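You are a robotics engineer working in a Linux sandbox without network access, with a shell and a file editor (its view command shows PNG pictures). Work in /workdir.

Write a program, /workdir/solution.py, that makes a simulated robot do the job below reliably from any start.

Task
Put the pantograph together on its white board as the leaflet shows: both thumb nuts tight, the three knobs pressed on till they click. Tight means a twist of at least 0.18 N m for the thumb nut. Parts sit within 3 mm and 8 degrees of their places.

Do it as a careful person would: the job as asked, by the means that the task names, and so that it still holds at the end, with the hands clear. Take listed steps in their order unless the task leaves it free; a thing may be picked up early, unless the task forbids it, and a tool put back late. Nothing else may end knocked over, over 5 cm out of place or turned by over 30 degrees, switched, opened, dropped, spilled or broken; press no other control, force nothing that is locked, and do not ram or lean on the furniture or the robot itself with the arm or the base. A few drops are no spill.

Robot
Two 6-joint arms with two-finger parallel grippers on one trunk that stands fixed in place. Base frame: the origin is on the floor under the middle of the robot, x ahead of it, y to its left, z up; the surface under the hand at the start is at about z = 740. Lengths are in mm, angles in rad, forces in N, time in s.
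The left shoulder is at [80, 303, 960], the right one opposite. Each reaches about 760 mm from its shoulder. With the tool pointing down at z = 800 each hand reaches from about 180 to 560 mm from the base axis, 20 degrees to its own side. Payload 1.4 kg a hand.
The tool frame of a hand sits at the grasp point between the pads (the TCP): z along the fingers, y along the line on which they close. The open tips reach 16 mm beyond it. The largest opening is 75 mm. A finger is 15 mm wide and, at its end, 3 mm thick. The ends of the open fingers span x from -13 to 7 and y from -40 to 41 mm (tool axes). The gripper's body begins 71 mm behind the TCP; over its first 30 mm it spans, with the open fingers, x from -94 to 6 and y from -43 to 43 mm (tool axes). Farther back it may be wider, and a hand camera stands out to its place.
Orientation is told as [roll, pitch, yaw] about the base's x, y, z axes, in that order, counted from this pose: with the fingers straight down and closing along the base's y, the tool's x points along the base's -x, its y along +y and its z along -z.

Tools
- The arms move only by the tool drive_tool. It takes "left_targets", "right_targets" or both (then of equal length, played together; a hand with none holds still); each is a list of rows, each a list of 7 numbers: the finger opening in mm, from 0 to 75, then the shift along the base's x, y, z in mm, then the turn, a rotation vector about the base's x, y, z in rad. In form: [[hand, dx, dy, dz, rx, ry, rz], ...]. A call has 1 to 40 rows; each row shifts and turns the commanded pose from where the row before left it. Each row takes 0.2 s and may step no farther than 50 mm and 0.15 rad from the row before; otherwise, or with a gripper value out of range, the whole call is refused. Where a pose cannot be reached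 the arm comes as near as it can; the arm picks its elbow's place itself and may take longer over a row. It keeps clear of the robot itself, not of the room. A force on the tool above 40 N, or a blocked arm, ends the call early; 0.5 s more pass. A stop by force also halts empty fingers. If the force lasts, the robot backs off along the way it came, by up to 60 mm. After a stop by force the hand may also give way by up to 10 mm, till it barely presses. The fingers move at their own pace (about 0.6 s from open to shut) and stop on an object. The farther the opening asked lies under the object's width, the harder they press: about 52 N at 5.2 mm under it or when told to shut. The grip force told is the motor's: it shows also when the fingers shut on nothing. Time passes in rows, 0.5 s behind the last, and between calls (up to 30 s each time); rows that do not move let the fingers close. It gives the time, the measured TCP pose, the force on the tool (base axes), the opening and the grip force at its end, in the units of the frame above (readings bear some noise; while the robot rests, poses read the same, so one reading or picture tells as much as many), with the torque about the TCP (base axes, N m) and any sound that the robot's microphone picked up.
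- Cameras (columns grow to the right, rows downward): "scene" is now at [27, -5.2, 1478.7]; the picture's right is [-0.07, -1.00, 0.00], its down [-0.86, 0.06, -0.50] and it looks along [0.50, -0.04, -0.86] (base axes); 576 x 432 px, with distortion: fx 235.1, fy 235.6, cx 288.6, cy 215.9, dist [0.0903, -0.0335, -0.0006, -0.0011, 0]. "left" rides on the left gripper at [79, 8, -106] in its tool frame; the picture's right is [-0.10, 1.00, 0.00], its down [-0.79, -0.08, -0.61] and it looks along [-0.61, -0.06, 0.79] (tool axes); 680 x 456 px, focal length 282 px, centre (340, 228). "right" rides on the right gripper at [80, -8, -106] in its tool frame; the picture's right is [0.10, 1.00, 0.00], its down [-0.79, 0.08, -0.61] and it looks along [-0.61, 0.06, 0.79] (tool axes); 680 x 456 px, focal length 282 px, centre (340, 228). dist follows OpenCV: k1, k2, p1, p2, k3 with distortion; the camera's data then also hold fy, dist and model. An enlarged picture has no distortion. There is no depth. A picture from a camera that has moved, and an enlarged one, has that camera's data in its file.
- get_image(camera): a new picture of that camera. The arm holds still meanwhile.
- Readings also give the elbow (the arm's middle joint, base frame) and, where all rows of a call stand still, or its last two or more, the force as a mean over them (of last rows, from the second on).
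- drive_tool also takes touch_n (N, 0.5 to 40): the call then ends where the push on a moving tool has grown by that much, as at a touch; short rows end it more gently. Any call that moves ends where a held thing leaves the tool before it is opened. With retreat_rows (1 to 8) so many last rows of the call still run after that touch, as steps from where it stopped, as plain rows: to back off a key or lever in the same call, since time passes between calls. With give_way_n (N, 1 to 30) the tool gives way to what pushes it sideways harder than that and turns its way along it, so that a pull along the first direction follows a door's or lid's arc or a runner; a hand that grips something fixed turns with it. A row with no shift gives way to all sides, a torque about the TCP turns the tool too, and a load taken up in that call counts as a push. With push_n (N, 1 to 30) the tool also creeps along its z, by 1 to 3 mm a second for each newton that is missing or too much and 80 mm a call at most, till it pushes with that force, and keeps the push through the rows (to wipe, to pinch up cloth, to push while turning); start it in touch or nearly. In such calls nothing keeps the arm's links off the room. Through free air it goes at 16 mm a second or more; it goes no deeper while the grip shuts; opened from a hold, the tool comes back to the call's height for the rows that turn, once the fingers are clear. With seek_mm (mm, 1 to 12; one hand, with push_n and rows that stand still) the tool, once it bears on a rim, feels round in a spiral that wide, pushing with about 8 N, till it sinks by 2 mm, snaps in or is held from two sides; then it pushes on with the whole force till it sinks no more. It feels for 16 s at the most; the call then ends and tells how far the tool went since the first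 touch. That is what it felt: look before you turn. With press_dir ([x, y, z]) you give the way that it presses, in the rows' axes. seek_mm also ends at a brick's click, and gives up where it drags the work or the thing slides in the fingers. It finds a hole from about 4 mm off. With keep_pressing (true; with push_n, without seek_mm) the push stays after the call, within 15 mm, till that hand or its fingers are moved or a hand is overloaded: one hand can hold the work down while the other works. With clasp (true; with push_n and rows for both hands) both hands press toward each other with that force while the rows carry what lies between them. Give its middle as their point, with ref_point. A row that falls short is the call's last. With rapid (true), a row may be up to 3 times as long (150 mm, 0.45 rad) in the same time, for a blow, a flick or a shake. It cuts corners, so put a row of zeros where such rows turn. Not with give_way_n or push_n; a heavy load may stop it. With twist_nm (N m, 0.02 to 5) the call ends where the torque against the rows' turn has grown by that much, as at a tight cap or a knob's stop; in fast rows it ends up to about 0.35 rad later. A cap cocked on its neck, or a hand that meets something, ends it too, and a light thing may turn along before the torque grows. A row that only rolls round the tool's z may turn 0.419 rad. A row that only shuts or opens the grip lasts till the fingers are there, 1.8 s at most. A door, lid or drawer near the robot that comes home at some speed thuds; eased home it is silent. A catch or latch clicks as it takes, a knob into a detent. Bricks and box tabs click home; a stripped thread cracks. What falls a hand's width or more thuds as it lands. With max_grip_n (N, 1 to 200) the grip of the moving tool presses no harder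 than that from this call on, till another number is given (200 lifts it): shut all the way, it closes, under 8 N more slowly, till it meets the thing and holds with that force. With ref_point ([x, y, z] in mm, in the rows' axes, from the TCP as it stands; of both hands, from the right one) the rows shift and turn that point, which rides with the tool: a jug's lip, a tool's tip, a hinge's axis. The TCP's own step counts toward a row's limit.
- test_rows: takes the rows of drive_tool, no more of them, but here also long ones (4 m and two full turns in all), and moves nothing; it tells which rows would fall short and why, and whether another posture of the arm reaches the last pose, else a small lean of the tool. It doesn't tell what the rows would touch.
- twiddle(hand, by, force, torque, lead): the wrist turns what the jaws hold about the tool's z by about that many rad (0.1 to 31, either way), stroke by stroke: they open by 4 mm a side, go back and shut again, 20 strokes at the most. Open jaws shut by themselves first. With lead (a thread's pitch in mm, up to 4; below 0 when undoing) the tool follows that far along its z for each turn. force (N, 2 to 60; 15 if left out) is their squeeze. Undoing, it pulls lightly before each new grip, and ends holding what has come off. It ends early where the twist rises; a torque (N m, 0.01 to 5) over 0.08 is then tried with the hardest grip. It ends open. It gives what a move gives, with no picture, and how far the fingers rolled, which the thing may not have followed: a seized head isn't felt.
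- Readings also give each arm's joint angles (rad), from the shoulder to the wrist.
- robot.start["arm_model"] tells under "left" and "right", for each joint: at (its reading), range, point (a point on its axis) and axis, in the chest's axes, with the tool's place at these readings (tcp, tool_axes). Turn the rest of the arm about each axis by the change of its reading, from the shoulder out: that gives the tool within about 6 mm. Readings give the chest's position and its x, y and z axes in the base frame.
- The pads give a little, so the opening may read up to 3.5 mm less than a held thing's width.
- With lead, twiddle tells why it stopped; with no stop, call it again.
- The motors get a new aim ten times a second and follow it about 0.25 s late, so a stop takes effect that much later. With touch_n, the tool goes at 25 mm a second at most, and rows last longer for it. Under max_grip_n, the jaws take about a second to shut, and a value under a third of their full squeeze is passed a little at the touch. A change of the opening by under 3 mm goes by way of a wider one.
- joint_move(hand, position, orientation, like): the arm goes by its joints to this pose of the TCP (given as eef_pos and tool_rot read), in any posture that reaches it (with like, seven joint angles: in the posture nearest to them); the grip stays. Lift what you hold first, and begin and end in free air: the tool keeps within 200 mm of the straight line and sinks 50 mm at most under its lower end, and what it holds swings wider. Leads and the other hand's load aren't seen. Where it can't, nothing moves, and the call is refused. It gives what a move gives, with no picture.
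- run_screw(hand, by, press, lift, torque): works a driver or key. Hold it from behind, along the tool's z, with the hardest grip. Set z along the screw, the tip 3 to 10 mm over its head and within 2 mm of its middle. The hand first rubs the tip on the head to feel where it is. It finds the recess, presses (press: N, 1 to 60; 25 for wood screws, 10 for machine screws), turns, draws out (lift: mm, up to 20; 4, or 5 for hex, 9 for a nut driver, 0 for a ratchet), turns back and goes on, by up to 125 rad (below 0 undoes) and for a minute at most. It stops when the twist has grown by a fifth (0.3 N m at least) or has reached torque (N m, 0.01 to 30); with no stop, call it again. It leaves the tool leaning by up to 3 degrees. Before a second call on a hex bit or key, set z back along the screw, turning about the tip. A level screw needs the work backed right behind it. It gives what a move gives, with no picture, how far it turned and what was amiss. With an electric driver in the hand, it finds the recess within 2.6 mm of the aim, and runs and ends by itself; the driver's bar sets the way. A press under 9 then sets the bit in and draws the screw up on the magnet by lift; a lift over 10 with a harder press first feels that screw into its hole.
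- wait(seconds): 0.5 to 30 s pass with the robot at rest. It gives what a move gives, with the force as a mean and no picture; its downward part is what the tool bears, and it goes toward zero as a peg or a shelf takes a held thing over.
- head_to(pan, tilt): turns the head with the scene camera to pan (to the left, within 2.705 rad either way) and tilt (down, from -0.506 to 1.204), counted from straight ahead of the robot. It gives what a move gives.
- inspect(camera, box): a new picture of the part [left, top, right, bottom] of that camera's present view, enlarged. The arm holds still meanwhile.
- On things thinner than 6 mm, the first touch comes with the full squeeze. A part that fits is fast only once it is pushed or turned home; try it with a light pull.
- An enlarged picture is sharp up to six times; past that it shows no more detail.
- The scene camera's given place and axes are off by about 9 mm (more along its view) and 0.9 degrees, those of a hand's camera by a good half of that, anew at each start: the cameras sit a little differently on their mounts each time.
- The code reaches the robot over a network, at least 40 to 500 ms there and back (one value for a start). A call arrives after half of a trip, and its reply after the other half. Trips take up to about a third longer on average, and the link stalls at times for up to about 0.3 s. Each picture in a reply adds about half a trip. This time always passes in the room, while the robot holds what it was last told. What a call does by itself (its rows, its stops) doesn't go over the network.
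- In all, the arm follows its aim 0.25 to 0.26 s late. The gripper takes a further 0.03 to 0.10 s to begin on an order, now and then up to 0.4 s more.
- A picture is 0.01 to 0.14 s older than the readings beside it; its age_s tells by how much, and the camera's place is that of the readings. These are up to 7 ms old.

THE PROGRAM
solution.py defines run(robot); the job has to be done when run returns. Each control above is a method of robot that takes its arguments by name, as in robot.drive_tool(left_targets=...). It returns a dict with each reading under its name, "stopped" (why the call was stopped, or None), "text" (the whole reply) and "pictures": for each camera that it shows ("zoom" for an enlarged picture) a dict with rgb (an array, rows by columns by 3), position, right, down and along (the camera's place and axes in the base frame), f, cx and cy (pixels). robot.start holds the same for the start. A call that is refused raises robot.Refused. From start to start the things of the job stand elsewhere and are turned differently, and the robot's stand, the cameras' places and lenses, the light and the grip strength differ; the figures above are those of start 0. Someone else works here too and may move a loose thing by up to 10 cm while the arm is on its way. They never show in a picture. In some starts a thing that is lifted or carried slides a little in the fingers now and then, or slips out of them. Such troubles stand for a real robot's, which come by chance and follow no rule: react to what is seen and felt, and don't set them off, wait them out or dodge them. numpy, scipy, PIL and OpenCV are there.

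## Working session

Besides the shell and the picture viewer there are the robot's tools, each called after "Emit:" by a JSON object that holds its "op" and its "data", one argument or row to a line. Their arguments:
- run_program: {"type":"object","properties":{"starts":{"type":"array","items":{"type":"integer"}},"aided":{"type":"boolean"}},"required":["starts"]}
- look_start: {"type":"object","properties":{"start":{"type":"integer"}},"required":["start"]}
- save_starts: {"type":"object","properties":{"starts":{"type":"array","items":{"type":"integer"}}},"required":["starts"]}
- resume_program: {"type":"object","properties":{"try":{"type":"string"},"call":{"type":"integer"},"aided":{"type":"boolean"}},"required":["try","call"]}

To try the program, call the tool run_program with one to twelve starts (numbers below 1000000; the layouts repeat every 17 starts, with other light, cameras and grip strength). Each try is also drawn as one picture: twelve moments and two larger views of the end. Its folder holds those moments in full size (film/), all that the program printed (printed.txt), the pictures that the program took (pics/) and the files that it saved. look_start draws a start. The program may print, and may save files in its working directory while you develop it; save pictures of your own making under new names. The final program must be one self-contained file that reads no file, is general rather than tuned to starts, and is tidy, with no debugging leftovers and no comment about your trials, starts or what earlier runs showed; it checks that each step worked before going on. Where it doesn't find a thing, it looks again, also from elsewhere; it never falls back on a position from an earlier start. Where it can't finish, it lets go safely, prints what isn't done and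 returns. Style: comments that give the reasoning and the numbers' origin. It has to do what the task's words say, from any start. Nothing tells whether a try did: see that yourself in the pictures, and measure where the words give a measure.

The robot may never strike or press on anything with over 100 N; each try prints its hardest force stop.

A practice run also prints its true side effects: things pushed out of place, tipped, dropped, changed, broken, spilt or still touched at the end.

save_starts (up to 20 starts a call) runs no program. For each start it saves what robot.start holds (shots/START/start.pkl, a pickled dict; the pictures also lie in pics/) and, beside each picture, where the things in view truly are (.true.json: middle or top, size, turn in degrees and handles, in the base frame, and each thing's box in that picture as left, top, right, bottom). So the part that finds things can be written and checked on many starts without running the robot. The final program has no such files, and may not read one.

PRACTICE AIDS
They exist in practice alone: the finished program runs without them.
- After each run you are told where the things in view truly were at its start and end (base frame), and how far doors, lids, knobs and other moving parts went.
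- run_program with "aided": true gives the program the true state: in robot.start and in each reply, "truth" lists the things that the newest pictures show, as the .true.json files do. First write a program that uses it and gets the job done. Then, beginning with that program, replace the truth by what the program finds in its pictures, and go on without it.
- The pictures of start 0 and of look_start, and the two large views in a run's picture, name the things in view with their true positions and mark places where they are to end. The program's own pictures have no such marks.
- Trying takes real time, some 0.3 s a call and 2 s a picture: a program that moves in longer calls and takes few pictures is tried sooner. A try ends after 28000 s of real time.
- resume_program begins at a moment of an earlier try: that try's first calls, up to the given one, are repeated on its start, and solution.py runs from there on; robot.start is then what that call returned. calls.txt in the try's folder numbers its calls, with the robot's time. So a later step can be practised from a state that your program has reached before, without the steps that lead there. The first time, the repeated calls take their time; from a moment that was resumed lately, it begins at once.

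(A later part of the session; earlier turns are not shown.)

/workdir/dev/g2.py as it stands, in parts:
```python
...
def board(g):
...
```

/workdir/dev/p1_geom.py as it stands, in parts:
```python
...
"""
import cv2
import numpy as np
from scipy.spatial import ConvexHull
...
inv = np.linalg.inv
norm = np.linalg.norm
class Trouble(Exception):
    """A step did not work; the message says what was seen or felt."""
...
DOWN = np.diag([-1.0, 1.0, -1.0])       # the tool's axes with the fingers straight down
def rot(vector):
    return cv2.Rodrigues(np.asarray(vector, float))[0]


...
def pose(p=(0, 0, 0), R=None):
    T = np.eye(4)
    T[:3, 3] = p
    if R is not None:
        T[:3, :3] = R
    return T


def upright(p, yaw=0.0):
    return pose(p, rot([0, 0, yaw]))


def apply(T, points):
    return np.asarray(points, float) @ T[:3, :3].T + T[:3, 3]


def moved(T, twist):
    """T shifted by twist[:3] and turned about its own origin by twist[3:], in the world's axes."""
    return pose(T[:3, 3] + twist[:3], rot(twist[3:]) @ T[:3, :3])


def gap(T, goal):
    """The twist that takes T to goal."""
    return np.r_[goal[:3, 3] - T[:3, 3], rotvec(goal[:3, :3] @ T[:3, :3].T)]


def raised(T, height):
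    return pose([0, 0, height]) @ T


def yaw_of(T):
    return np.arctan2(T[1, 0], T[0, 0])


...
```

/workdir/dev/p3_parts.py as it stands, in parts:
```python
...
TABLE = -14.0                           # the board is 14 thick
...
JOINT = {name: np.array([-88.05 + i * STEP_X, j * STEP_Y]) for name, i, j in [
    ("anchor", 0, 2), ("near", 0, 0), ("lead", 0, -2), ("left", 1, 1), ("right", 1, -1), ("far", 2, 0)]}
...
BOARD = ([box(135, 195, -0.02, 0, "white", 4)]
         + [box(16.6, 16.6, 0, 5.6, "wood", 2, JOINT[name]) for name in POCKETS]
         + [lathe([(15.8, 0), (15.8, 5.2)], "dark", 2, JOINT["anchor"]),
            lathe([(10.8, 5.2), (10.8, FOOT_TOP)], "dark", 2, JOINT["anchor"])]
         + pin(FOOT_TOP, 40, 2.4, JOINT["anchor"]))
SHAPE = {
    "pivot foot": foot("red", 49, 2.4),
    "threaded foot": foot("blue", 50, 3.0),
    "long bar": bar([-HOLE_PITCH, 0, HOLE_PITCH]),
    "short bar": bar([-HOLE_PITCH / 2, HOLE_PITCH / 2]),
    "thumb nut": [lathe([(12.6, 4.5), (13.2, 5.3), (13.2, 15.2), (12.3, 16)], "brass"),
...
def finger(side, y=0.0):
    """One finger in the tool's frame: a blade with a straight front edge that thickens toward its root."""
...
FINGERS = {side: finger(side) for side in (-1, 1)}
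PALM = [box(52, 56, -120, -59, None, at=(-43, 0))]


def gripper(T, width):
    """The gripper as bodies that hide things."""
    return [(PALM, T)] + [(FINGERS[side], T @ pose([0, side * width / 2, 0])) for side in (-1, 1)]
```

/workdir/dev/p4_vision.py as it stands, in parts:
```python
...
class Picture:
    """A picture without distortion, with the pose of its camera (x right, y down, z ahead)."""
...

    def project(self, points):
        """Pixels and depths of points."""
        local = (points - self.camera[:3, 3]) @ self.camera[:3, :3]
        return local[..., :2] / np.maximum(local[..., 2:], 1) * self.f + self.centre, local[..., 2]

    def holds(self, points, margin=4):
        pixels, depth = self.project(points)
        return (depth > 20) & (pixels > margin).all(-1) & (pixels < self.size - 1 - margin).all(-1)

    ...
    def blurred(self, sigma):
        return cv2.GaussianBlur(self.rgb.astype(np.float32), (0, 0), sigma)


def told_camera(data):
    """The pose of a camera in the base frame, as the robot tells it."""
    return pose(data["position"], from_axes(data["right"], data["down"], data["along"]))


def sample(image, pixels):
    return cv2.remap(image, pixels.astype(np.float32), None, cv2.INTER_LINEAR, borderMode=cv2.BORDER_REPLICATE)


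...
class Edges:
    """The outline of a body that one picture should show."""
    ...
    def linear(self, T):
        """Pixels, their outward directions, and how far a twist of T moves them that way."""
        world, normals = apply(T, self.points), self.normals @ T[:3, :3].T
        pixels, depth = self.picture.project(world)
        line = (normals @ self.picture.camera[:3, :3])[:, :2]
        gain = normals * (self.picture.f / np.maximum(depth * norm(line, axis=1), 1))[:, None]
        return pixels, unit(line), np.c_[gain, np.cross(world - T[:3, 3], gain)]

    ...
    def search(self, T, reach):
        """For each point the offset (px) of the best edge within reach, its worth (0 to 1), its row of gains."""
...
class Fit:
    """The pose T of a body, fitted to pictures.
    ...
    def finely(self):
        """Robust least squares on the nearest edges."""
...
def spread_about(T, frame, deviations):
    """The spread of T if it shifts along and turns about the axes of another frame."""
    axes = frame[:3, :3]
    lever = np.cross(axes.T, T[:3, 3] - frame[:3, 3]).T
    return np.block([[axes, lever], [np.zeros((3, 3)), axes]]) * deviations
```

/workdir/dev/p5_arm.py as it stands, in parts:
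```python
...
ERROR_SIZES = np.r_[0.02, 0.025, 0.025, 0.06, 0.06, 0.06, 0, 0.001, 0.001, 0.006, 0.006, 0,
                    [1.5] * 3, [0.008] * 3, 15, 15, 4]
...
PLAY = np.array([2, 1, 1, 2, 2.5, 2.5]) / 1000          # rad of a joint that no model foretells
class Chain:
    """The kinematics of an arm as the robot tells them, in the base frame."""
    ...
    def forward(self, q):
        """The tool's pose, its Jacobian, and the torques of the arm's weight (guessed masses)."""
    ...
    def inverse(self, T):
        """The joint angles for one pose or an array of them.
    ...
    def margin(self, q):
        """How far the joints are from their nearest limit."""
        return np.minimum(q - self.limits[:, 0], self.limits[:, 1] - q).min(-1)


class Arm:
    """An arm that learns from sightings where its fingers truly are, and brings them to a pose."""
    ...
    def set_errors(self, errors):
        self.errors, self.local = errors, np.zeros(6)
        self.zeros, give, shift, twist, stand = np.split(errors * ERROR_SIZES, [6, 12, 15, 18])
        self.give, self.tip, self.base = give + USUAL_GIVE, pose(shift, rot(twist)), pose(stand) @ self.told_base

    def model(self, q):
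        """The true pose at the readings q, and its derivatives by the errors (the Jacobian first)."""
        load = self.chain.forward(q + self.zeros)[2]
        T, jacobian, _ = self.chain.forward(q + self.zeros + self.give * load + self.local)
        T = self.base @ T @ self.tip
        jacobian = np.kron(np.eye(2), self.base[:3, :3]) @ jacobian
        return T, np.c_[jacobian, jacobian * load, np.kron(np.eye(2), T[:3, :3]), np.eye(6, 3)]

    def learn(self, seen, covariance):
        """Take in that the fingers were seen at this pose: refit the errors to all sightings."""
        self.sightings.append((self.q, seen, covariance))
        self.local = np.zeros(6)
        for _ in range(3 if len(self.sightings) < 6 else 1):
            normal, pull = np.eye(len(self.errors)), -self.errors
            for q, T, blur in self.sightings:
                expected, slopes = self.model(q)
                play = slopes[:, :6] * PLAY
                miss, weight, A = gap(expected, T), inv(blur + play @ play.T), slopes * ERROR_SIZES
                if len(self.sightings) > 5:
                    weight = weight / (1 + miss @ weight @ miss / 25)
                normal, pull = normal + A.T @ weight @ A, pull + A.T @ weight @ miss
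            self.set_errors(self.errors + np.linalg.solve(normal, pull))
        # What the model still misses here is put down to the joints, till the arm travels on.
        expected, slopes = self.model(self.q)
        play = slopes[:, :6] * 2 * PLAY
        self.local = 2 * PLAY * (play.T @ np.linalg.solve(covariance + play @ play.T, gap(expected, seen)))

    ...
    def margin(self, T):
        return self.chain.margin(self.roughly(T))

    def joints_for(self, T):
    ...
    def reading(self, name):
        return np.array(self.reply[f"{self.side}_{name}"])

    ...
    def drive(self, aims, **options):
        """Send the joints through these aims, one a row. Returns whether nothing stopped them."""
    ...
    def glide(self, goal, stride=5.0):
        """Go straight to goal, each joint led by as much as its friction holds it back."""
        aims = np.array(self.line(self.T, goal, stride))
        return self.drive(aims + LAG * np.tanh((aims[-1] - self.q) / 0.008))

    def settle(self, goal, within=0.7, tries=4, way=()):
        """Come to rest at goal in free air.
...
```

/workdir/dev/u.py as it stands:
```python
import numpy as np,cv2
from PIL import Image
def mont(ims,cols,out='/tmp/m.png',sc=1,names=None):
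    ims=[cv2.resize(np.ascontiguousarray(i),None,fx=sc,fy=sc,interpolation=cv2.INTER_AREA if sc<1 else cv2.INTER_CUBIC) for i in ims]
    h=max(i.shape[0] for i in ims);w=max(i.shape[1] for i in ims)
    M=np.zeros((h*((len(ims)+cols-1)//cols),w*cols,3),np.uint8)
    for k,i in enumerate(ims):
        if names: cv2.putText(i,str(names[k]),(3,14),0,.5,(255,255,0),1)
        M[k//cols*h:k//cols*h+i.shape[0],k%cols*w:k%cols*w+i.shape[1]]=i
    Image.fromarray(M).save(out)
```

```bash
cd /workdir/dev; cat > p6_hand.py <<'E'
# ---------------------------------------------------------------------------------------------
# A hand with its camera
# ---------------------------------------------------------------------------------------------

SAFE = 82.0             # 10 mm above the tallest thing, the lead holder in its bar
BACK = 105.0            # farther back than this the leaflet may be in the way


def tool_at(p, yaw=0.0, lean=0.0):
    """A tool pose that closes level; it leans about that line, the fingers pointing outward."""
    return pose(p, rot([0, 0, yaw]) @ rot([0, -lean, 0]) @ DOWN)


def enlarge(robot, name, view, points):
    """A new picture of the part of a camera's view in which the points lie."""
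    pixels = view.project(points)[0]
    half = view.size / 2 * np.clip((np.ptp(pixels, axis=0) / view.size).max(), 1 / 6, 1)
    middle = np.clip((pixels.min(0) + pixels.max(0)) / 2, half, view.size - half)
    reply = robot.inspect(camera=name, box=np.r_[middle - half, middle + half].round().astype(int).tolist())
    return Picture(reply["pictures"]["zoom"], view.camera)


class Hand(Arm):
    def __init__(self, robot, side, things):
        super().__init__(robot, side)
        self.things, self.held, self.in_hand = things, None, None
        self.outward = 1 if side == "left" else -1
        self.mount = inv(self.command) @ told_camera(robot.start["pictures"][side])
        self.parked = False

    @property
    def width(self):
        return float(self.reading("width"))

    def bearing(self, p):
        """The direction from the shoulder to p."""
        way = p[:2] - apply(self.base, self.chain.points[0])[:2]
        return np.arctan2(way[1], way[0])

    def bodies(self, but=None):
        """All that may hide something from this hand's camera."""
        if self.held:
            self.held.T = self.T @ self.in_hand
        return gripper(self.T, self.width) + [(thing.solids, thing.T) for thing in self.things if thing is not but]

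    # Looking

    def view(self):
        return Picture(self.robot.get_image(camera=self.side)["pictures"][self.side], self.T @ self.mount)

    def fix(self, view):
        """Correct the arm and the view by the board in it. Returns whether the board was seen."""
        doubt = np.repeat([4, 0.012], 3) * (1 + 4 / (1 + len(self.sightings) / 2))
        fit = Fit([view], BOARD, np.eye(4), spread_about(np.eye(4), view.camera, doubt), self.bodies())
        good = fit.support > 0.6 and fit.count > 60
        if good:
            seen = inv(fit.T) @ view.camera @ inv(self.mount)
            carry = spread_about(seen, np.eye(4), np.ones(6))
            self.learn(seen, carry @ fit.covariance @ carry.T + np.diag(np.repeat([0.15, 0.001], 3) ** 2))
            view.camera = self.T @ self.mount
        return good

    def find_mount(self, views):
        """Where the camera sits on the hand, from the open fingers in its pictures."""
        fingers = finger(-1, self.width / 2) + finger(1, self.width / 2)
        spread = spread_about(np.eye(4), self.mount, [4, 4, 6, 0.005, 0.005, 0.005])
        fits = [Fit([view.placed(self.mount)], fingers, np.eye(4), spread) for view in views]
        best = sorted(fits, key=lambda fit: -fit.support)[:3]
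        return inv(moved(np.eye(4), np.median([gap(np.eye(4), fit.T) for fit in best], 0))) @ self.mount

    def calibrate(self):
        """Look at the board from poses that between them bend every joint both ways."""
        views = []
        for x, y, z, roll, lean in [(0, 60, 150, 0, 0.2), (-30, 80, 110, -1.4, 0), (-20, 110, 110, 1.4, 0),
                                    (20, 0, 110, 0.9, 0.45), (40, -50, 110, 0, 0.5), (-20, -20, 110, -0.9, 0.45)]:
            p = np.array([x, y * self.outward, z])
            self.travel(self.lenient(tool_at(p, self.bearing(p) + roll * self.outward, lean)), tries=1)
            views.append(self.view())
            self.fix(views[-1])
        if len(self.sightings) < 4:
            raise Trouble(f"the {self.side} hand's camera does not find the board")
        mount = self.find_mount(views)
        change, self.mount = self.mount @ inv(mount), mount
        self.sightings = [(q, T @ change, blur) for q, T, blur in self.sightings]
        self.refit(4)

    # Travelling

    def lenient(self, T):
        """T, leaning outward by as little as it takes to reach it."""
        axis = rot([0, 0, self.bearing(T[:3, 3])]) @ [0, -1, 0]
        options = np.array([pose(T[:3, 3], rot(axis * lean) @ T[:3, :3]) for lean in np.arange(0, 0.9, 0.015)])
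        return options[np.minimum(self.margin(options), 0.03).argmax()]

    def aloft(self, T):
        """T, raised till the gripper and what it holds pass over everything."""
        points = HULL if not self.held else np.vstack([HULL, apply(self.in_hand, self.held.points)])
        return raised(T, max(0, SAFE - apply(T, points)[:, 2].min()))

    def doorway(self, p):
        """The point in front of the leaflet from which the arm reaches straight out to p."""
        bearing = self.bearing(p)
        return p - max(p[0] - BACK, 0) * np.array([1, np.tan(bearing), 0])

    def way_to(self, goal):
        """Joint angles that lead up, across and down to goal, starting and ending each leg gently."""
        self.local = np.zeros(6)
        start, q0, q1 = self.T, self.q, self.joints_for(goal)
        up, over = self.aloft(start)[:3, 3], self.aloft(goal)[:3, 3]
        corners = np.array([up, self.doorway(up), self.doorway(over), over] if norm(over - up) > 40 else [up, over])
        marks = np.r_[0, np.cumsum(norm(np.diff(corners, axis=0), axis=1))]

        def shares(rows):
            return (1 - np.cos(np.linspace(0, np.pi, int(rows) + 2)[1:])) / 2

        poses = [raised(start, s * (up[2] - start[2, 3])) for s in shares((up[2] - start[2, 3]) / 20)]
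        for s in shares(max(marks[-1] / 28, abs(q1 - q0).max() / 0.09)):
            p = [np.interp(s * marks[-1], marks, column) for column in corners.T]
            poses.append(self.aloft(pose(p, self.model(q0 + s * (q1 - q0))[0][:3, :3])))
        poses += [raised(goal, (1 - s) * (over[2] - goal[2, 3])) for s in shares((over[2] - goal[2, 3]) / 15)]
        return [self.joints_for(self.lenient(T)) for T in poses]

    def travel(self, goal, **settling):
        self.parked = False
        self.settle(goal, way=self.way_to(goal), **settling)

    def park(self):
        """Go beside the shoulder, out of the head camera's view and of the other arm's way."""
        if not self.parked:
            self.parked = self.drive(self.way_to(self.told_base @ tool_at([220, 540 * self.outward, 930], self.outward)))


E
python3 - <<'E'
s=open('p5_arm.py').read()
old=s[s.index('    def learn('):s.index('        # What the model still')]
new='''    def refit(self, rounds):
        """Least squares of the errors on all sightings; once there are enough, odd ones count less."""
        self.local = np.zeros(6)
        for _ in range(rounds):
            normal, pull = np.eye(len(self.errors)), -self.errors
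            for q, T, blur in self.sightings:
                expected, slopes = self.model(q)
                play = slopes[:, :6] * PLAY
                miss, weight, A = gap(expected, T), inv(blur + play @ play.T), slopes * ERROR_SIZES
                if len(self.sightings) > 6:
                    weight = weight / (1 + miss @ weight @ miss / 25)
                normal, pull = normal + A.T @ weight @ A, pull + A.T @ weight @ miss
            self.set_errors(self.errors + np.linalg.solve(normal, pull))

    def learn(self, seen, covariance):
        """Take in that the fingers are now seen at this pose."""
        self.sightings.append((self.q, seen, covariance))
        self.refit(3 if len(self.sightings) < 6 else 1)
'''
open('p5_arm.py','w').write(s.replace(old,new))
s=open('p4_vision.py').read()
s=s.replace('''    def project(self, points):''','''    def placed(self, camera):
        """The same picture with its camera given in another frame."""
        other = copy.copy(self)
        other.camera = camera
        return other

    def project(self, points):''')
open('p4_vision.py','w').write(s)
s=open('p1_geom.py').read()
open('p1_geom.py','w').write(s.replace('import cv2\n','import copy\n\nimport cv2\n'))
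s=open('p3_parts.py').read()
s=s.replace('''at=(-43, 0))]
''','''at=(-43, 0))]
CAMERA_CASE = box(22, 30, -135, -88, None, at=(85, 0))
HULL = np.vstack([PALM[0].points, CAMERA_CASE.points, [(x, y, 16) for x in (-6, 6) for y in (-20, 20)]])
''')
open('p3_parts.py','w').write(s)
E
cat > p7_scene.py <<'E'
# ---------------------------------------------------------------------------------------------
# Finding things with the head camera
# ---------------------------------------------------------------------------------------------

TABLE_HEIGHT = 740.0                    # in the base frame, as the task tells it


class TopView:
    """A picture redrawn as seen from above, true for what lies at the height z."""

    def __init__(self, picture, z, low, high, cell):
        xs, ys = (np.arange(a, b, cell) for a, b in zip(low, high))
        self.cell, self.places = cell, np.stack(np.meshgrid(xs, ys, [z], indexing="ij"), -1)[:, :, 0]
        self.seen = picture.holds(self.places, 1)
        self.colour = np.log(sample(picture.blurred(0.8), picture.project(self.places)[0]) + 12)

    def rectangles(self, feature, half, yaws, border):
        """Poses at which the feature fills a rectangle and not its border, with their scores, best first."""
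        reach = int((norm(half) + border) / self.cell) + 1
        offsets = np.stack(np.meshgrid(*[np.arange(-reach, reach + 1) * self.cell] * 2, indexing="ij"), -1)
        scores = []
        for yaw in yaws:
            outside = (abs(offsets @ rot([0, 0, yaw])[:2, :2]) - half).max(-1)
            inner, rim = outside < 0, (outside >= 0) & (outside < border)
            scores.append(cv2.filter2D(np.float32(feature * self.seen), -1, inner / inner.sum() - rim / rim.sum(),
                                       borderType=cv2.BORDER_CONSTANT))
        score, best = np.max(scores, 0), np.argmax(scores, 0)
        while score.max() > 0:
            at = np.unravel_index(score.argmax(), score.shape)
            T = upright(self.places[at], yaws[best[at]])
            yield T, score[at]
            score[(abs(apply(inv(T), self.places)[..., :2]) < np.add(half, border)).all(-1)] = 0


def around(low, high, heights=(TABLE, 60)):
    """The corners of a region."""
    return np.array([(x, y, z) for x in (low[0], high[0]) for y in (low[1], high[1]) for z in heights], float)


class Head:
    """The scene camera, once it has found the board."""

    def __init__(self, robot):
        self.robot = robot
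        for pan, tilt in [(0, 1.05), (0.3, 0.95), (-0.3, 0.95), (0, 1.2)]:
            robot.head_to(pan=pan, tilt=tilt)
            if self.find_board():
                return
        raise Trouble("the board is not to be seen")

    def find_board(self):
        data = self.robot.get_image(camera="scene")["pictures"]["scene"]
        told = told_camera(data)
        view = Picture(data, raised(told, TABLE - TABLE_HEIGHT))
        low, high = (100, -480), (800, 480)                 # where the arms can work
        top = TopView(enlarge(self.robot, "scene", view, around(low, high)), 0, low, high, 5)
        pale = top.colour.min(-1)
        pale = np.clip(pale - np.median(pale[top.seen]), 0, 1)
        for _, (guess, _) in zip(range(3), top.rectangles(pale, (135, 195), np.radians(np.arange(-90, 90, 3)), 25)):
            close = enlarge(self.robot, "scene", view, apply(guess, around((-165, -225), (165, 225))))
            fit = max((Fit([close], BOARD, guess @ upright([0, 0, 0], yaw), [6, 6, 10, 0.015, 0.015, 0.03])
                       for yaw in (0, np.pi)), key=lambda fit: fit.support)
            if fit.support > 0.7:
                self.view = view.placed(inv(fit.T) @ view.camera)
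                self.base = inv(upright([*guess[:2, 3], TABLE_HEIGHT - TABLE], yaw_of(fit.T)))
                return True
        return False

    def enlarge(self, low, high):
        return enlarge(self.robot, "scene", self.view, around(low, high))


E
cat > harness.py <<'E'


# ---- development harness ----
import pickle, time, sys, traceback
np.set_printoptions(precision=1, suppress=True, linewidth=200)
LOG = []; _f = []; NCALL = [0]; NOW = [0]; PICNO = {}; TRUTH = [None]
def say(*a):
    if not _f: _f.append(open('log.txt', 'w'))
    print(f'[{NCALL[0]} {NOW[0]:.0f}s]', *a, file=_f[0], flush=True)
def keep(**k):
    with open('log.pkl', 'ab') as f: pickle.dump(dict(n=NCALL[0], **k), f)
class Spy:
    def __init__(s, robot): s._r = robot; s.start = robot.start; s.Refused = robot.Refused; keep(what='start', start={k: v for k, v in robot.start.items()})
    def __getattr__(s, name):
        f = getattr(s._r, name)
        def g(**k):
            r = f(**k); NCALL[0] += 1; NOW[0] = r.get('t', NOW[0])
            for c, p in (r.get('pictures') or {}).items(): p['no'] = (NCALL[0], c)
            if r.get('truth'): TRUTH[0] = r['truth']
            keep(what='call', name=name, args=k, r={a: ({c: {x: y for x, y in p.items() if x != 'rgb'} for c, p in v.items()} if a == 'pictures' else v) for a, v in r.items()})
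            if r.get('stopped'): say('STOP', r['stopped'])
            if r.get('sound') or 'sound' in r.get('text', ''): say('SOUND', [l for l in r['text'].split('\n') if 'sound' in l])
            return r
        return g
_pi = Picture.__init__
def _p(s, data, camera): _pi(s, data, camera); s.no = data.get('no')
Picture.__init__ = _p
def _name(solids):
    for k, v in list(SHAPE.items()) + [('BOARD', BOARD), ('PALM', PALM), (-1, FINGERS[-1]), (1, FINGERS[1])]:
        if v is solids: return k
def _pic(p): return dict(no=p.no, f=p.f, centre=p.centre, camera=p.camera.copy())
_fi = Fit.__init__
def _ff(s, pictures, solids, guess, spread, others=()):
    _fi(s, pictures, solids, guess, spread, others)
    keep(what='fit', kind=_name(solids), pics=[_pic(p) for p in pictures], guess=guess, spread=spread, others=[(_name(a), T) for a, T in others], T=s.T, support=s.support, count=s.count, doubt=s.doubt, by=sys._getframe(1).f_code.co_name)
Fit.__init__ = _ff
def mm(t): return np.asarray(t) * [1, 1, 1, 1e3, 1e3, 1e3]
_le = Arm.learn
def _l(s, seen, cov):
    a = gap(s.T, seen); _le(s, seen, cov); keep(what='learn', side=s.side, q=s.q, seen=seen, cov=cov, miss=a, local=s.local, errors=s.errors, base=s.told_base, mount=s.mount)
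Arm.learn = _l
_run = run
def run(robot):
    t = time.time(); c = time.process_time()
    try: _run(Spy(robot))
    except Exception: say(traceback.format_exc()); print(traceback.format_exc()[-300:])
    say('real', time.time() - t, 'cpu', time.process_time() - c)
E
cat > e5.py <<'E'
def run(robot):
    hands=[Hand(robot,s,[]) for s in('left','right')]
    for h in hands: h.told_base=pose([-400,0,-754]); h.set_errors(h.errors); h.park()
    head=Head(robot); say(inv(head.base)[:3,3],yaw_of(head.base))
    tiles=[head.enlarge((x,y),(x+260,y+370)) for x in(-280,-70,140) for y in(-650,-340,-30,280)]
    tiles+=[head.enlarge((-300,150),(300,700)),enlarge(robot,'scene',head.view,around((135,-260),(400,260),(-14,270)))]
    keep(what='tiles',pics=[_pic(p) for p in tiles],base=head.base)
    for h in hands:
        h.told_base=head.base; h.set_errors(h.errors); h.calibrate(); say(h.side,len(h.sightings),h.errors)
        for j,z in [('near',50),('left',70),('right',40),('far',60),('anchor',70),('lead',50)]:
            p=np.r_[JOINT[j],z]; T=h.lenient(tool_at(p,h.bearing(p)))
            if h.margin(T)<0 or T[2,2]>-.8: continue
            h.travel(T); a=gap(h.T,T); ok=h.fix(h.view()); b=gap(h.T,T)
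            h.settle(T); c=gap(h.T,T); h.fix(h.view()); d=gap(h.T,T)
            T=raised(T,-6);h.glide(T,2); e=gap(h.T,T); h.fix(h.view())
            say(j,ok,*[x[:3] for x in(a,b,c,d,e,gap(h.T,T))])
        h.park()
E
cat p[1-7]_*.py e5.py harness.py > ../solution.py; python3 -c "import sys; sys.path.insert(0,'..'); import solution"
```

```text
(no output)
```

Emit:
{"op": "run_program", "data": {
  "starts": [1],
  "aided": true
}}

```text
start 1: the program ran to its end; ended at 470 s after 170 calls; force stops 0; side effects: none; picture: runs/008_start1/film.png
truly, at the start (base frame, mm): threaded foot middle [352.0, -210.0, 765.0], turned -108.0 degrees; threaded foot middle [501.0, -216.0, 765.0], turned 59.0 degrees; pivot foot middle [441.0, -345.0, 765.0], turned 116.0 degrees; pivot foot middle [344.0, -423.0, 765.0], turned -42.0 degrees; long bar middle [468.0, 325.0, 756.0], turned 4.0 degrees; short bar middle [465.0, 376.0, 756.0], turned 4.0 degrees; long bar middle [461.0, 428.0, 756.0], turned 4.0 degrees; short bar middle [458.0, 480.0, 756.0], turned 4.0 degrees; lead holder middle [534.0, -350.0, 782.0], turned -120.0 degrees; ring weight middle [532.0, -273.0, 745.0], turned 85.0 degrees; thumb nut middle [391.0, -421.0, 748.0], turned -76.0 degrees; thumb nut middle [675.0, -288.0, 748.0], turned -118.0 degrees; pivot knob middle [666.0, -1.0, 749.0], turned 150.0 degrees; pivot knob middle [481.0, -287.0, 749.0], turned -30.0 degrees; anchor knob middle [422.0, -190.0, 749.0], turned -108.0 degrees; bar rest middle [463.0, 402.0, 746.0], turned -86.0 degrees
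truly, at the end (base frame, mm): threaded foot middle [352.0, -210.0, 765.0], turned -108.0 degrees; threaded foot middle [501.0, -216.0, 765.0], turned 59.0 degrees; pivot foot middle [441.0, -345.0, 765.0], turned 116.0 degrees; pivot foot middle [344.0, -423.0, 765.0], turned -42.0 degrees; long bar middle [468.0, 325.0, 756.0], turned 4.0 degrees; short bar middle [465.0, 376.0, 756.0], turned 4.0 degrees; long bar middle [461.0, 428.0, 756.0], turned 4.0 degrees; short bar middle [458.0, 480.0, 756.0], turned 4.0 degrees; lead holder middle [534.0, -350.0, 782.0], turned -120.0 degrees; ring weight middle [532.0, -273.0, 745.0], turned 85.0 degrees; thumb nut middle [391.0, -421.0, 748.0], turned -76.0 degrees; thumb nut middle [675.0, -288.0, 748.0], turned -118.0 degrees; pivot knob middle [666.0, -1.0, 749.0], turned 150.0 degrees; pivot knob middle [481.0, -287.0, 749.0], turned -30.0 degrees; anchor knob middle [422.0, -190.0, 749.0], turned -108.0 degrees; brass collar middle [417.0, 720.0, 744.0], turned 63.0 degrees
```

```bash
cd /workdir; cat runs/008*/log.txt; ls runs/008*/pics | grep png | head -30 | tr '\n' ' '
```

```text
[6 8s] [490.  30. 754.] 0.015506096977068283
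[33 66s] left 6 [ 0.6  0.2 -0.7  1.2 -0.1  0.5  0.  -0.6 -0.3 -0.4  0.2  0.   0.8 -0.1 -0.4  0.8 -0.4 -0.   0.6 -0.  -0.3]
[45 101s] near True [ 1.3 -0.5  0.9] [ 0.5 -1.4  1.3] [ 0.2  0.7 -0. ] [0.5 0.9 0.2] [ 0.3  0.4 -2.4] [ 0.4  1.  -3.1]
[57 135s] left True [ 2.6 -0.8  8.5] [ 3.9 -1.8  8.6] [-4.   0.9 -8.3] [-3.8  0.8 -9.2] [ 1.2 -1.   2.4] [ 0.4 -0.7  2.3]
[69 168s] right True [-1.4  0.8 -5.7] [ 0.7 -0.7 -5.5] [ 2.9 -1.5  7.7] [ 4.1 -2.9  9. ] [-3.5  2.7 -6.9] [-0.9  0.9 -3.9]
[81 202s] far True [-1.1  0.6 -6.2] [-0.  -0.2 -6. ] [ 3.6 -2.2 11.7] [ 4.4 -1.3 12.6] [0.9 0.2 4.3] [ 2.5 -0.5  5.7]
[89 223s] anchor True [0.4 0.3 0.2] [2.3 0.9 2.1] [-0.3  0.  -0.2] [ 0.5 -0.1 -0.4] [-0.9 -0.  -1.6] [-1.   0.4 -1.9]
[101 258s] lead True [ 0.9 -2.3  4.2] [-1.7 -2.6  4.5] [ 2.6 -2.9  6.7] [ 1.9 -3.4  7.2] [-1.   0.3  0.6] [-0.2 -0.9  3.2]
[115 314s] right 6 [-1.3  1.1 -2.3 -0.6 -0.6  1.3  0.  -0.1 -0.4 -0.1  0.1  0.   0.7  0.6 -2.6  0.   0.1  0.  -2.1 -1.   0.6]
[127 348s] near True [-0.2  0.9  1.9] [-1.4  3.5  3.3] [-0.3 -0.  -2.3] [-0.6 -0.2 -2.2] [-0.4 -1.6 -4.6] [-1.9 -1.4 -5.6]
[139 382s] left True [2.9 1.9 9.2] [3.5 3.3 9.5] [-0.8  0.8 -0.5] [-1.2  0.6 -5. ] [-2.2 -1.1  3.2] [-1.6  0.2  7.3]
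[148 406s] right True [ 0.1 -0.3  0.1] [ 1.9  1.1 -0.9] [4.7 0.6 4.3] [ 5.2 -0.5  4.4] [11.7  5.1 13.4] [ 8.7  2.6 10.1]
[160 440s] anchor True [-0.5  0.8  2.3] [-1.7  1.2  3.1] [ 0.5 -0.3 -0.3] [-1.1  0.4  0.2] [ -2.1  -1.5 -13.2] [ -3.3  -2.8 -16.4]
[169 464s] lead True [ 0.5  0.2 -0.6] [2.1 1.5 2.1] [-0.  0. -0.] [-0.2 -0.7 -0.5] [-0.  -0.4 -1.2] [ 0.7 -0.3 -0.2]
[170 470s] real 407.7078242301941 cpu 5.686878566000001
000_left.png 000_right.png 000_scene.png 005_scene.png 006_zoom.png 007_zoom.png 008_zoom.png 009_zoom.png 010_zoom.png 011_zoom.png 012_zoom.png 013_zoom.png 015_zoom.png 016_zoom.png 017_zoom.png 018_zoom.png 019_zoom.png 020_zoom.png 021_zoom.png 022_zoom.png 026_left.png 029_left.png 033_left.png 036_left.png 039_left.png 042_left.png 049_left.png 056_left.png 059_left.png 066_left.png 
```

```bash
cd /workdir/dev; cat > g0.py <<'E'
import pickle,glob,sys,os
os.environ['OMP_NUM_THREADS']='1'
for f in sorted(glob.glob('/workdir/dev/p[0-9a-f]_*.py')): exec(compile(open(f).read(),f,'exec'))
from u import mont
from PIL import Image
np.set_printoptions(precision=1,suppress=True,linewidth=220)
def mm(t): return np.asarray(t)*[1,1,1,1e3,1e3,1e3]
def rundir(n,st=None): return glob.glob(f'/workdir/runs/{n:03d}_*'+('' if st is None else f'start{st}'))[0]
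def load(d):
    out=[]
    with open(d+'/log.pkl','rb') as f:
        try:
            while 1: out.append(pickle.load(f)); out[-1]['dir']=d
        except Exception: pass
    return out
def getpic(d,m):
    p=Picture(dict(rgb=np.array(Image.open(f"{d}/pics/{m['no'][0]:03d}_{m['no'][1]}.png").convert('RGB')),f=m['f'],cx=m['centre'][0]+.5,cy=m['centre'][1]+.5),m['camera']); return p
def named(k): return {**SHAPE,'BOARD':BOARD,'PALM':PALM,**FINGERS}[k]
def refit(e,**kw):
    a=dict(pictures=[getpic(e['dir'],m) for m in e['pics']],solids=named(e['kind']),guess=e['guess'],spread=e['spread'],others=[(named(k),T) for k,T in e['others'] if k is not None]); a.update(kw)
    return Fit(**a)
def draw(fit,k=0,gam=.7):
    e=fit.edges[k]; im=(255*(e.picture.rgb/255)**gam).astype(np.uint8); o=sum(len(x.points) for x in fit.edges[:k])
    for u,g in zip(e.linear(fit.T)[0],fit.found[o:]): cv2.circle(im,tuple(int(v*16) for v in u),16,(0,255,0) if g else (255,0,255),-1,cv2.LINE_AA,4)
    return im
def show(es,cols=4,sc=.55,out='/tmp/m1.png',k=0):
    ims=[];ns=[]
    for e in es:
        F=refit(e); ims.append(draw(F,min(k,len(F.edges)-1)) if F.support else getpic(e['dir'],e['pics'][0]).rgb); ns.append(f"{e['dir'].split('start')[-1]}:{e['n']} {e['by']} {e['kind']} {F.support:.2f}")
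    mont(ims,cols,out,sc,ns)
def shape_fit(build,g0,sd,views,iters=5,reaches=(14,9,5,3,3,3,3,3)):
    g0=np.array(g0,float);sd=np.array(sd,float);g=g0.copy();fits=[None]*len(views)
    for it in range(iters):
        H=np.eye(len(g));b=-(g-g0)/sd; cache={}
        for vi,(pics,guess,spread,others,*ex) in enumerate(views):
            key=tuple(ex)
            if key not in cache: cache[key]=(build(g,*ex),[build(g+np.eye(len(g))[k]*.02,*ex) for k in range(len(g))])
            S,Sd=cache[key]
            if fits[vi] is None: F=fits[vi]=Fit(pics,S,guess,spread,others)
            F=fits[vi]; F.edges=[Edges(p,S,F.T,others) for p in pics]; F.count=0; F.finely()
            reach=reaches[it]
            off,wo,G=(np.concatenate(c) for c in zip(*(e.search(F.T,reach) for e in F.edges)))
            P=np.vstack([e.points for e in F.edges]);N=np.vstack([e.normals for e in F.edges])
            sup=lambda S:np.array([(N@s.points.T).max(1)-(N*P).sum(1) for s in S])
            s0=sup(S); own=(abs(s0)+np.array([np.maximum((P@s.faces[:,:3].T+s.faces[:,3]).max(1),0) for s in S])).argmin(0); r=np.arange(len(P))
            k=norm(G[:,:3],axis=1)
            B=np.array([(sup(x)-s0)[own,r]/.02 for x in Sd]).T*k[:,None]*sd; A=G@F.spread
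            w=wo/(1+(off/(reach/4))**2)/.7**2
            Haa=A.T@(A*w[:,None])+np.eye(A.shape[1]); Hba=B.T@(A*w[:,None]); K=Hba@inv(Haa)
            H+=B.T@(B*w[:,None])-K@Hba.T; b+=B.T@(w*off)-K@(A.T@(w*off)-F.x)
        if it<iters-1: g+=np.linalg.solve(H,b)*sd
    return g,np.sqrt(np.diag(inv(H)))*sd,fits
E
cat > a.py <<'E'
from g0 import *
np.set_printoptions(formatter={'float':lambda x:f'{x:4.0f}'})
L=load(rundir(8)); st=L[0]['start']; s='left'; c=Chain(st,s); qq=lambda r:np.array(r[s+'_joint angles'])[JOINTS]
cmd=c.forward(qq(st))[0]; t=0
for e in L:
    if e['what']=='call' and s+'_targets' in e['args']:
        for row in e['args'][s+'_targets']: cmd=moved(cmd,np.array(row[1:]))
        r=e['r']
        if 34<=e['n']<=82: print(e['n'],len(e['args'][s+'_targets']),round(r['t']-t,1),(c.inverse(cmd)-qq(r))*1e3,mm(gap(c.forward(qq(r))[0],cmd)),r[s+'_wrist_force'],qq(r)[1:4]*100,[l[:150] for l in r['text'].split('\n') if not l.startswith(('t:','left','right','chest','head'))])
    if e['what']=='call': t=e['r'].get('t',t)
E
python3 a.py
```

```text
34 28 7.6 [   1   -5    5   -1   -1   -3] [  -1   -0    1   -2   -0   -4] [-0.6, -0.1, 0.5] [  91  119   98] []
35 12 3.4 [   1   -5    3    2   -2   -0] [  -1   -0    2   -1    1   -1] [-0.2, 0.8, 0.7] [  91  119   97] []
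36 12 3.3 [  -0   -5   10   -3    3   -1] [  -1    2   -0    4    1   -1] [1.1, -1.3, -0.1] [  91  118   97] []
37 12 3.4 [   1   -6    2   -0    5   -2] [   0    0    2    2   -6   -3] [0.1, 0.5, 0.7] [  92  120   97] []
39 12 4.2 [  -0   -6    6   -4    2   -2] [   0    0    1   -2   -5   -1] [-1.1, 0.8, -0.5] [  92  119   98] []
40 12 3.3 [   3   -4    3    3    3   -2] [  -1    0    1    4    0   -5] [-0.8, 1.2, 0.0] [  91  119   97] []
41 12 3.4 [   2   -5    1    0    4   -2] [   0   -0    2    1   -6   -4] [-0.5, 0.2, 0.3] [  92  119   97] []
42 12 3.4 [  -2   -6    4    0   -2   -5] [   0    1    2   -2   -0   -3] [-0.4, -0.6, -0.5] [  92  119   97] []
44 3 2.2 [  -4    9    7   -8   -5   -9] [  -1    2   -6    2    9   -6] [-0.5, -0.4, 1.4] [  92  120   96] []
46 24 6.6 [  -1  -17   25  -11    0   -3] [  -1    1    2   -1   -2   -2] [2.1, -1.3, 0.7] [ 116   64  128] []
47 12 3.5 [   1  -10   14  -12   -0   -1] [   1   -1    1   -3   -7   -1] [-1.7, 0.6, 0.0] [ 115   66  127] []
48 12 3.3 [   1   -1   26  -12    2   -1] [  -3    1   -6    7   11   -3] [0.7, -0.8, 0.3] [ 114   65  127] []
49 12 3.4 [  -0  -16    4    1    0   -2] [   1   -0    7   -4  -11   -2] [2.8, -1.0, -1.0] [ 116   67  126] []
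51 12 4.2 [   1  -10   10   -9   -0   -1] [   1   -1    2   -4   -8   -1] [-2.8, 0.5, -0.4] [ 116   64  128] []
52 12 3.3 [  -1   -8    6   -4    1   -2] [   1    1    2   -1   -6   -1] [-0.3, 0.9, 0.0] [ 116   64  128] []
53 12 3.3 [   0  -14   -3    3    2   -2] [   2   -0    7   -4  -14   -2] [0.2, 0.3, -0.3] [ 117   64  127] []
54 12 3.4 [   0   -2   21   -7   -2   -1] [  -3    1   -4    3   12   -1] [-1.1, 0.1, -0.6] [ 115   61  128] []
56 8 3.2 [   0    0   14  -10   -4    2] [  -1   -0   -4   -2    6    2] [-3.8, 1.9, 0.7] [ 118   65  126] []
58 24 6.6 [   1  -28   30  -17    1   -4] [   1   -1    7   -8  -13   -5] [1.6, -0.4, -0.1] [ 132   44  104] []
59 12 3.5 [   1  -13   16  -10    4    1] [   1   -0    2   -2   -7    2] [-3.1, 3.2, -0.4] [ 130   46  103] []
60 12 3.3 [   3  -28   17   -9    3   -1] [   1   -3   11  -10  -17   -3] [2.3, -2.2, -0.9] [ 132   46  102] []
61 12 3.4 [   1   -8   12   -6   -1    1] [  -0   -1    1   -3   -1   -0] [-0.8, 0.3, -0.5] [ 129   46  102] []
63 12 4.1 [   1  -17   54  -28    2   -1] [  -2    2   -5    7    5   -1] [-2.1, 1.4, 0.3] [ 132   38  106] []
64 12 3.4 [   1  -12  -13    8    2    0] [   2   -2   10  -10  -15   -0] [1.8, -1.3, 0.0] [ 132   46  101] []
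65 12 3.3 [   1   -1   -6    5    2   -1] [   0   -0    2    1   -3   -1] [-2.4, 1.6, 0.4] [ 131   43  103] []
66 12 3.4 [  -0  -15  -11    5    3    0] [   3   -2   12  -12  -19    1] [2.3, -1.9, 0.2] [ 133   43  103] []
68 3 2.4 [  -0  -19   32  -16    0   -1] [  -0    0    2   -1   -2   -0] [1.4, -1.3, 0.3] [ 134   38  104] []
70 23 6.3 [  -0   -9   22   -8    1    1] [  -1    1   -1    2    4    1] [-1.7, 1.0, 0.8] [ 126   47   86] []
71 12 3.4 [   1  -26   63  -26    4   -1] [  -3    2   -3    8    8    0] [-1.7, 1.0, 1.0] [ 127   45   87] []
72 12 3.4 [  -1  -27   40  -20    1    0] [  -0    1    4   -2   -6    2] [-0.4, -1.0, 0.5] [ 127   50   85] []
73 12 3.4 [   0  -15   45  -23    4    1] [  -2    1   -4    6    5    2] [0.9, -0.6, -0.1] [ 125   50   85] []
75 12 4.2 [  -1  -26   35  -15   -0   -3] [  -0    1    5   -2   -6   -2] [1.5, -1.4, -0.3] [ 128   48   85] []
76 12 3.4 [  -2  -15   32  -12    2   -2] [  -1    2   -1    5    3    1] [-1.5, -0.6, -0.7] [ 126   48   85] []
77 12 3.3 [  -0  -17   50  -23    1   -0] [  -3    2   -5    5    8    0] [0.4, -0.1, 0.5] [ 127   46   87] []
78 12 3.4 [   0  -18    1    1    2   -0] [   2   -1   10   -5  -14    1] [-0.4, 0.2, -0.5] [ 127   52   84] []
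80 5 2.8 [  -2  -34   30  -16    2   -3] [   2    1   11   -6  -19    0] [4.4, -2.5, -0.8] [ 128   48   84] []
82 31 8.0 [   1   -9    1    7    3    3] [  -1    0    3    2   -2    2] [-1.0, 0.1, -0.3] [  59  169   80] []
```

```bash
cd /workdir/dev; cat > e6.py <<'E'
def run(robot):
    S=('left','right'); C={s:Chain(robot.start,s) for s in S}; qq=lambda r,s:np.array(r[s+'_joint angles'])[JOINTS]
    cmd={s:C[s].forward(qq(robot.start,s))[0] for s in S}; rng=np.random.default_rng(0)
    def play(P,**tag):
        rows={}
        for s in S:
            rows[s+'_targets']=[]
            for q in P[s]:
                T=C[s].forward(q)[0]; rows[s+'_targets'].append([75.]+gap(cmd[s],T).tolist()); cmd[s]=T
        r=robot.drive_tool(**rows); keep(what='d',q={s:qq(r,s) for s in S},aim={s:P[s][-1] for s in S},**tag)
    mode=abs(robot.start['left_eef_pos'][1]-354.8)<2
    PO=[(330,0),(450,0)] if mode else [(540,.45),(630,.7)]
    Q={s:C[s].inverse(tool_at([60+r,(330,-420)[i],880 if r<600 else 860],0,l)) for i,(s,(r,l)) in enumerate(zip(S,PO))}; say(Q)
    play({s:np.linspace(C[s].inverse(cmd[s]),Q[s],25) for s in S},v='go')
    for k in list(range(0,12))+list(range(12,-12,-1))+list(range(-12,6)):
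        play({s:[Q[s]+k*np.array([2,-4,3,2,2,2])*1e-3] for s in S},v='ramp',k=k)
    def dith(A,h,n): return [A*QUIVER*(-1)**k*(1-k/(n-1)) for k in range(n) for _ in range(h)]
    V={'1x1x12':dith(1,1,12),'2x1x16':dith(2,1,16),'3x1x24':dith(3,1,24),'1.5x2x12':dith(1.5,2,12),'1.5x3x11':dith(1.5,3,11),'slow':None,'fast':None}
    for v,D in V.items():
        for i in range(7):
            P={}
            for s in S:
                o=rng.uniform(-1,1,6)*.04
                if D is None:
                    T=C[s].forward(Q[s])[0]; W=[C[s].inverse(raised(T,z)) for z in np.linspace(25,0,18 if v=='slow' else 6)]
                    P[s]=[W[0]+o/2]+[W[0]+o]*3+[W[0]]*2+W
                else: P[s]=[Q[s]+o]*3+[Q[s]]+[Q[s]+d for d in D]
            play(P,v=v)
E
cat p[1-7]_*.py e6.py harness.py > ../solution.py
```

```text
(no output)
```

Emit:
{"op": "run_program", "data": {
  "starts": [0,17],
  "aided": true
}}

```text
start 0: the program ran to its end; ended at 309 s after 104 calls; force stops 0; side effects: none; picture: runs/009_start0/film.png
truly, at the start (base frame, mm): threaded foot middle [333.0, -417.0, 765.0], turned -76.0 degrees; threaded foot middle [484.0, -352.0, 765.0], turned 39.0 degrees; pivot foot middle [342.0, -471.0, 765.0], turned 64.0 degrees; pivot foot middle [449.0, -406.0, 765.0], turned 64.0 degrees; long bar middle [509.0, 238.0, 756.0], turned 10.0 degrees; short bar middle [500.0, 289.0, 756.0], turned 10.0 degrees; long bar middle [492.0, 340.0, 756.0], turned 10.0 degrees; short bar middle [483.0, 392.0, 756.0], turned 10.0 degrees; lead holder middle [574.0, -387.0, 782.0], turned -99.0 degrees; ring weight middle [302.0, -356.0, 745.0], turned 57.0 degrees; thumb nut middle [681.0, -420.0, 748.0], turned 154.0 degrees;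 thumb nut middle [410.0, -461.0, 748.0], turned 54.0 degrees; pivot knob middle [292.0, -287.0, 749.0], turned -11.0 degrees; pivot knob middle [401.0, -357.0, 749.0], turned 10.0 degrees; anchor knob middle [393.0, -406.0, 749.0], turned -72.0 degrees; bar rest middle [496.0, 315.0, 746.0], turned -80.0 degrees
truly, at the end (base frame, mm): threaded foot middle [333.0, -417.0, 765.0], turned -76.0 degrees; threaded foot middle [484.0, -352.0, 765.0], turned 39.0 degrees; pivot foot middle [449.0, -406.0, 765.0], turned 64.0 degrees; long bar middle [509.0, 238.0, 756.0], turned 10.0 degrees; short bar middle [500.0, 289.0, 756.0], turned 10.0 degrees; long bar middle [492.0, 340.0, 756.0], turned 10.0 degrees; short bar middle [483.0, 392.0, 756.0], turned 10.0 degrees; lead holder middle [574.0, -387.0, 782.0], turned -98.0 degrees; ring weight middle [302.0, -356.0, 745.0], turned 57.0 degrees; thumb nut middle [681.0, -420.0, 748.0], turned 154.0 degrees; thumb nut middle [410.0, -461.0, 748.0], turned 54.0 degrees; pivot knob middle [292.0, -287.0, 749.0], turned -11.0 degrees; pivot knob middle [401.0, -357.0, 749.0], turned 10.0 degrees; anchor knob middle [393.0, -406.0, 749.0], turned -72.0 degrees; holder block middle [574.0, -387.0, 762.0], turned -99.0 degrees; bar rest middle [496.0, 315.0, 746.0], turned -80.0 degrees

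start 17: the program ran to its end; ended at 348 s after 104 calls; force stops 0; side effects: none; picture: runs/009_start17/film.png
truly, at the start (base frame, mm): threaded foot middle [333.0, -417.0, 765.0], turned -76.0 degrees; threaded foot middle [484.0, -352.0, 765.0], turned 39.0 degrees; pivot foot middle [342.0, -471.0, 765.0], turned 64.0 degrees; pivot foot middle [449.0, -406.0, 765.0], turned 64.0 degrees; long bar middle [509.0, 238.0, 756.0], turned 10.0 degrees; short bar middle [500.0, 289.0, 756.0], turned 10.0 degrees; long bar middle [492.0, 340.0, 756.0], turned 10.0 degrees; short bar middle [483.0, 392.0, 756.0], turned 10.0 degrees; lead holder middle [574.0, -387.0, 782.0], turned -99.0 degrees; ring weight middle [302.0, -356.0, 745.0], turned 57.0 degrees; thumb nut middle [681.0, -420.0, 748.0], turned 154.0 degrees; thumb nut middle [410.0, -461.0, 748.0], turned 54.0 degrees; pivot knob middle [292.0, -287.0, 749.0], turned -11.0 degrees; pivot knob middle [401.0, -357.0, 749.0], turned 10.0 degrees; anchor knob middle [393.0, -406.0, 749.0], turned -72.0 degrees; bar rest middle [496.0, 315.0, 746.0], turned -80.0 degrees
truly, at the end (base frame, mm): threaded foot middle [333.0, -417.0, 765.0], turned -76.0 degrees; threaded foot middle [484.0, -352.0, 765.0], turned 39.0 degrees; pivot foot middle [449.0, -406.0, 765.0], turned 64.0 degrees; long bar middle [509.0, 238.0, 756.0], turned 10.0 degrees; short bar middle [500.0, 289.0, 756.0], turned 10.0 degrees; long bar middle [492.0, 340.0, 756.0], turned 10.0 degrees; short bar middle [483.0, 392.0, 756.0], turned 10.0 degrees; lead holder middle [575.0, -387.0, 782.0], turned -97.0 degrees; ring weight middle [302.0, -356.0, 745.0], turned 57.0 degrees; thumb nut middle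 [681.0, -420.0, 748.0], turned 154.0 degrees; thumb nut middle [410.0, -461.0, 748.0], turned 54.0 degrees; pivot knob middle [292.0, -287.0, 749.0], turned -11.0 degrees; pivot knob middle [401.0, -357.0, 749.0], turned 10.0 degrees; anchor knob middle [393.0, -406.0, 749.0], turned -72.0 degrees; holder block middle [574.0, -387.0, 762.0], turned -99.0 degrees; bar rest middle [496.0, 315.0, 746.0], turned -80.0 degrees
```

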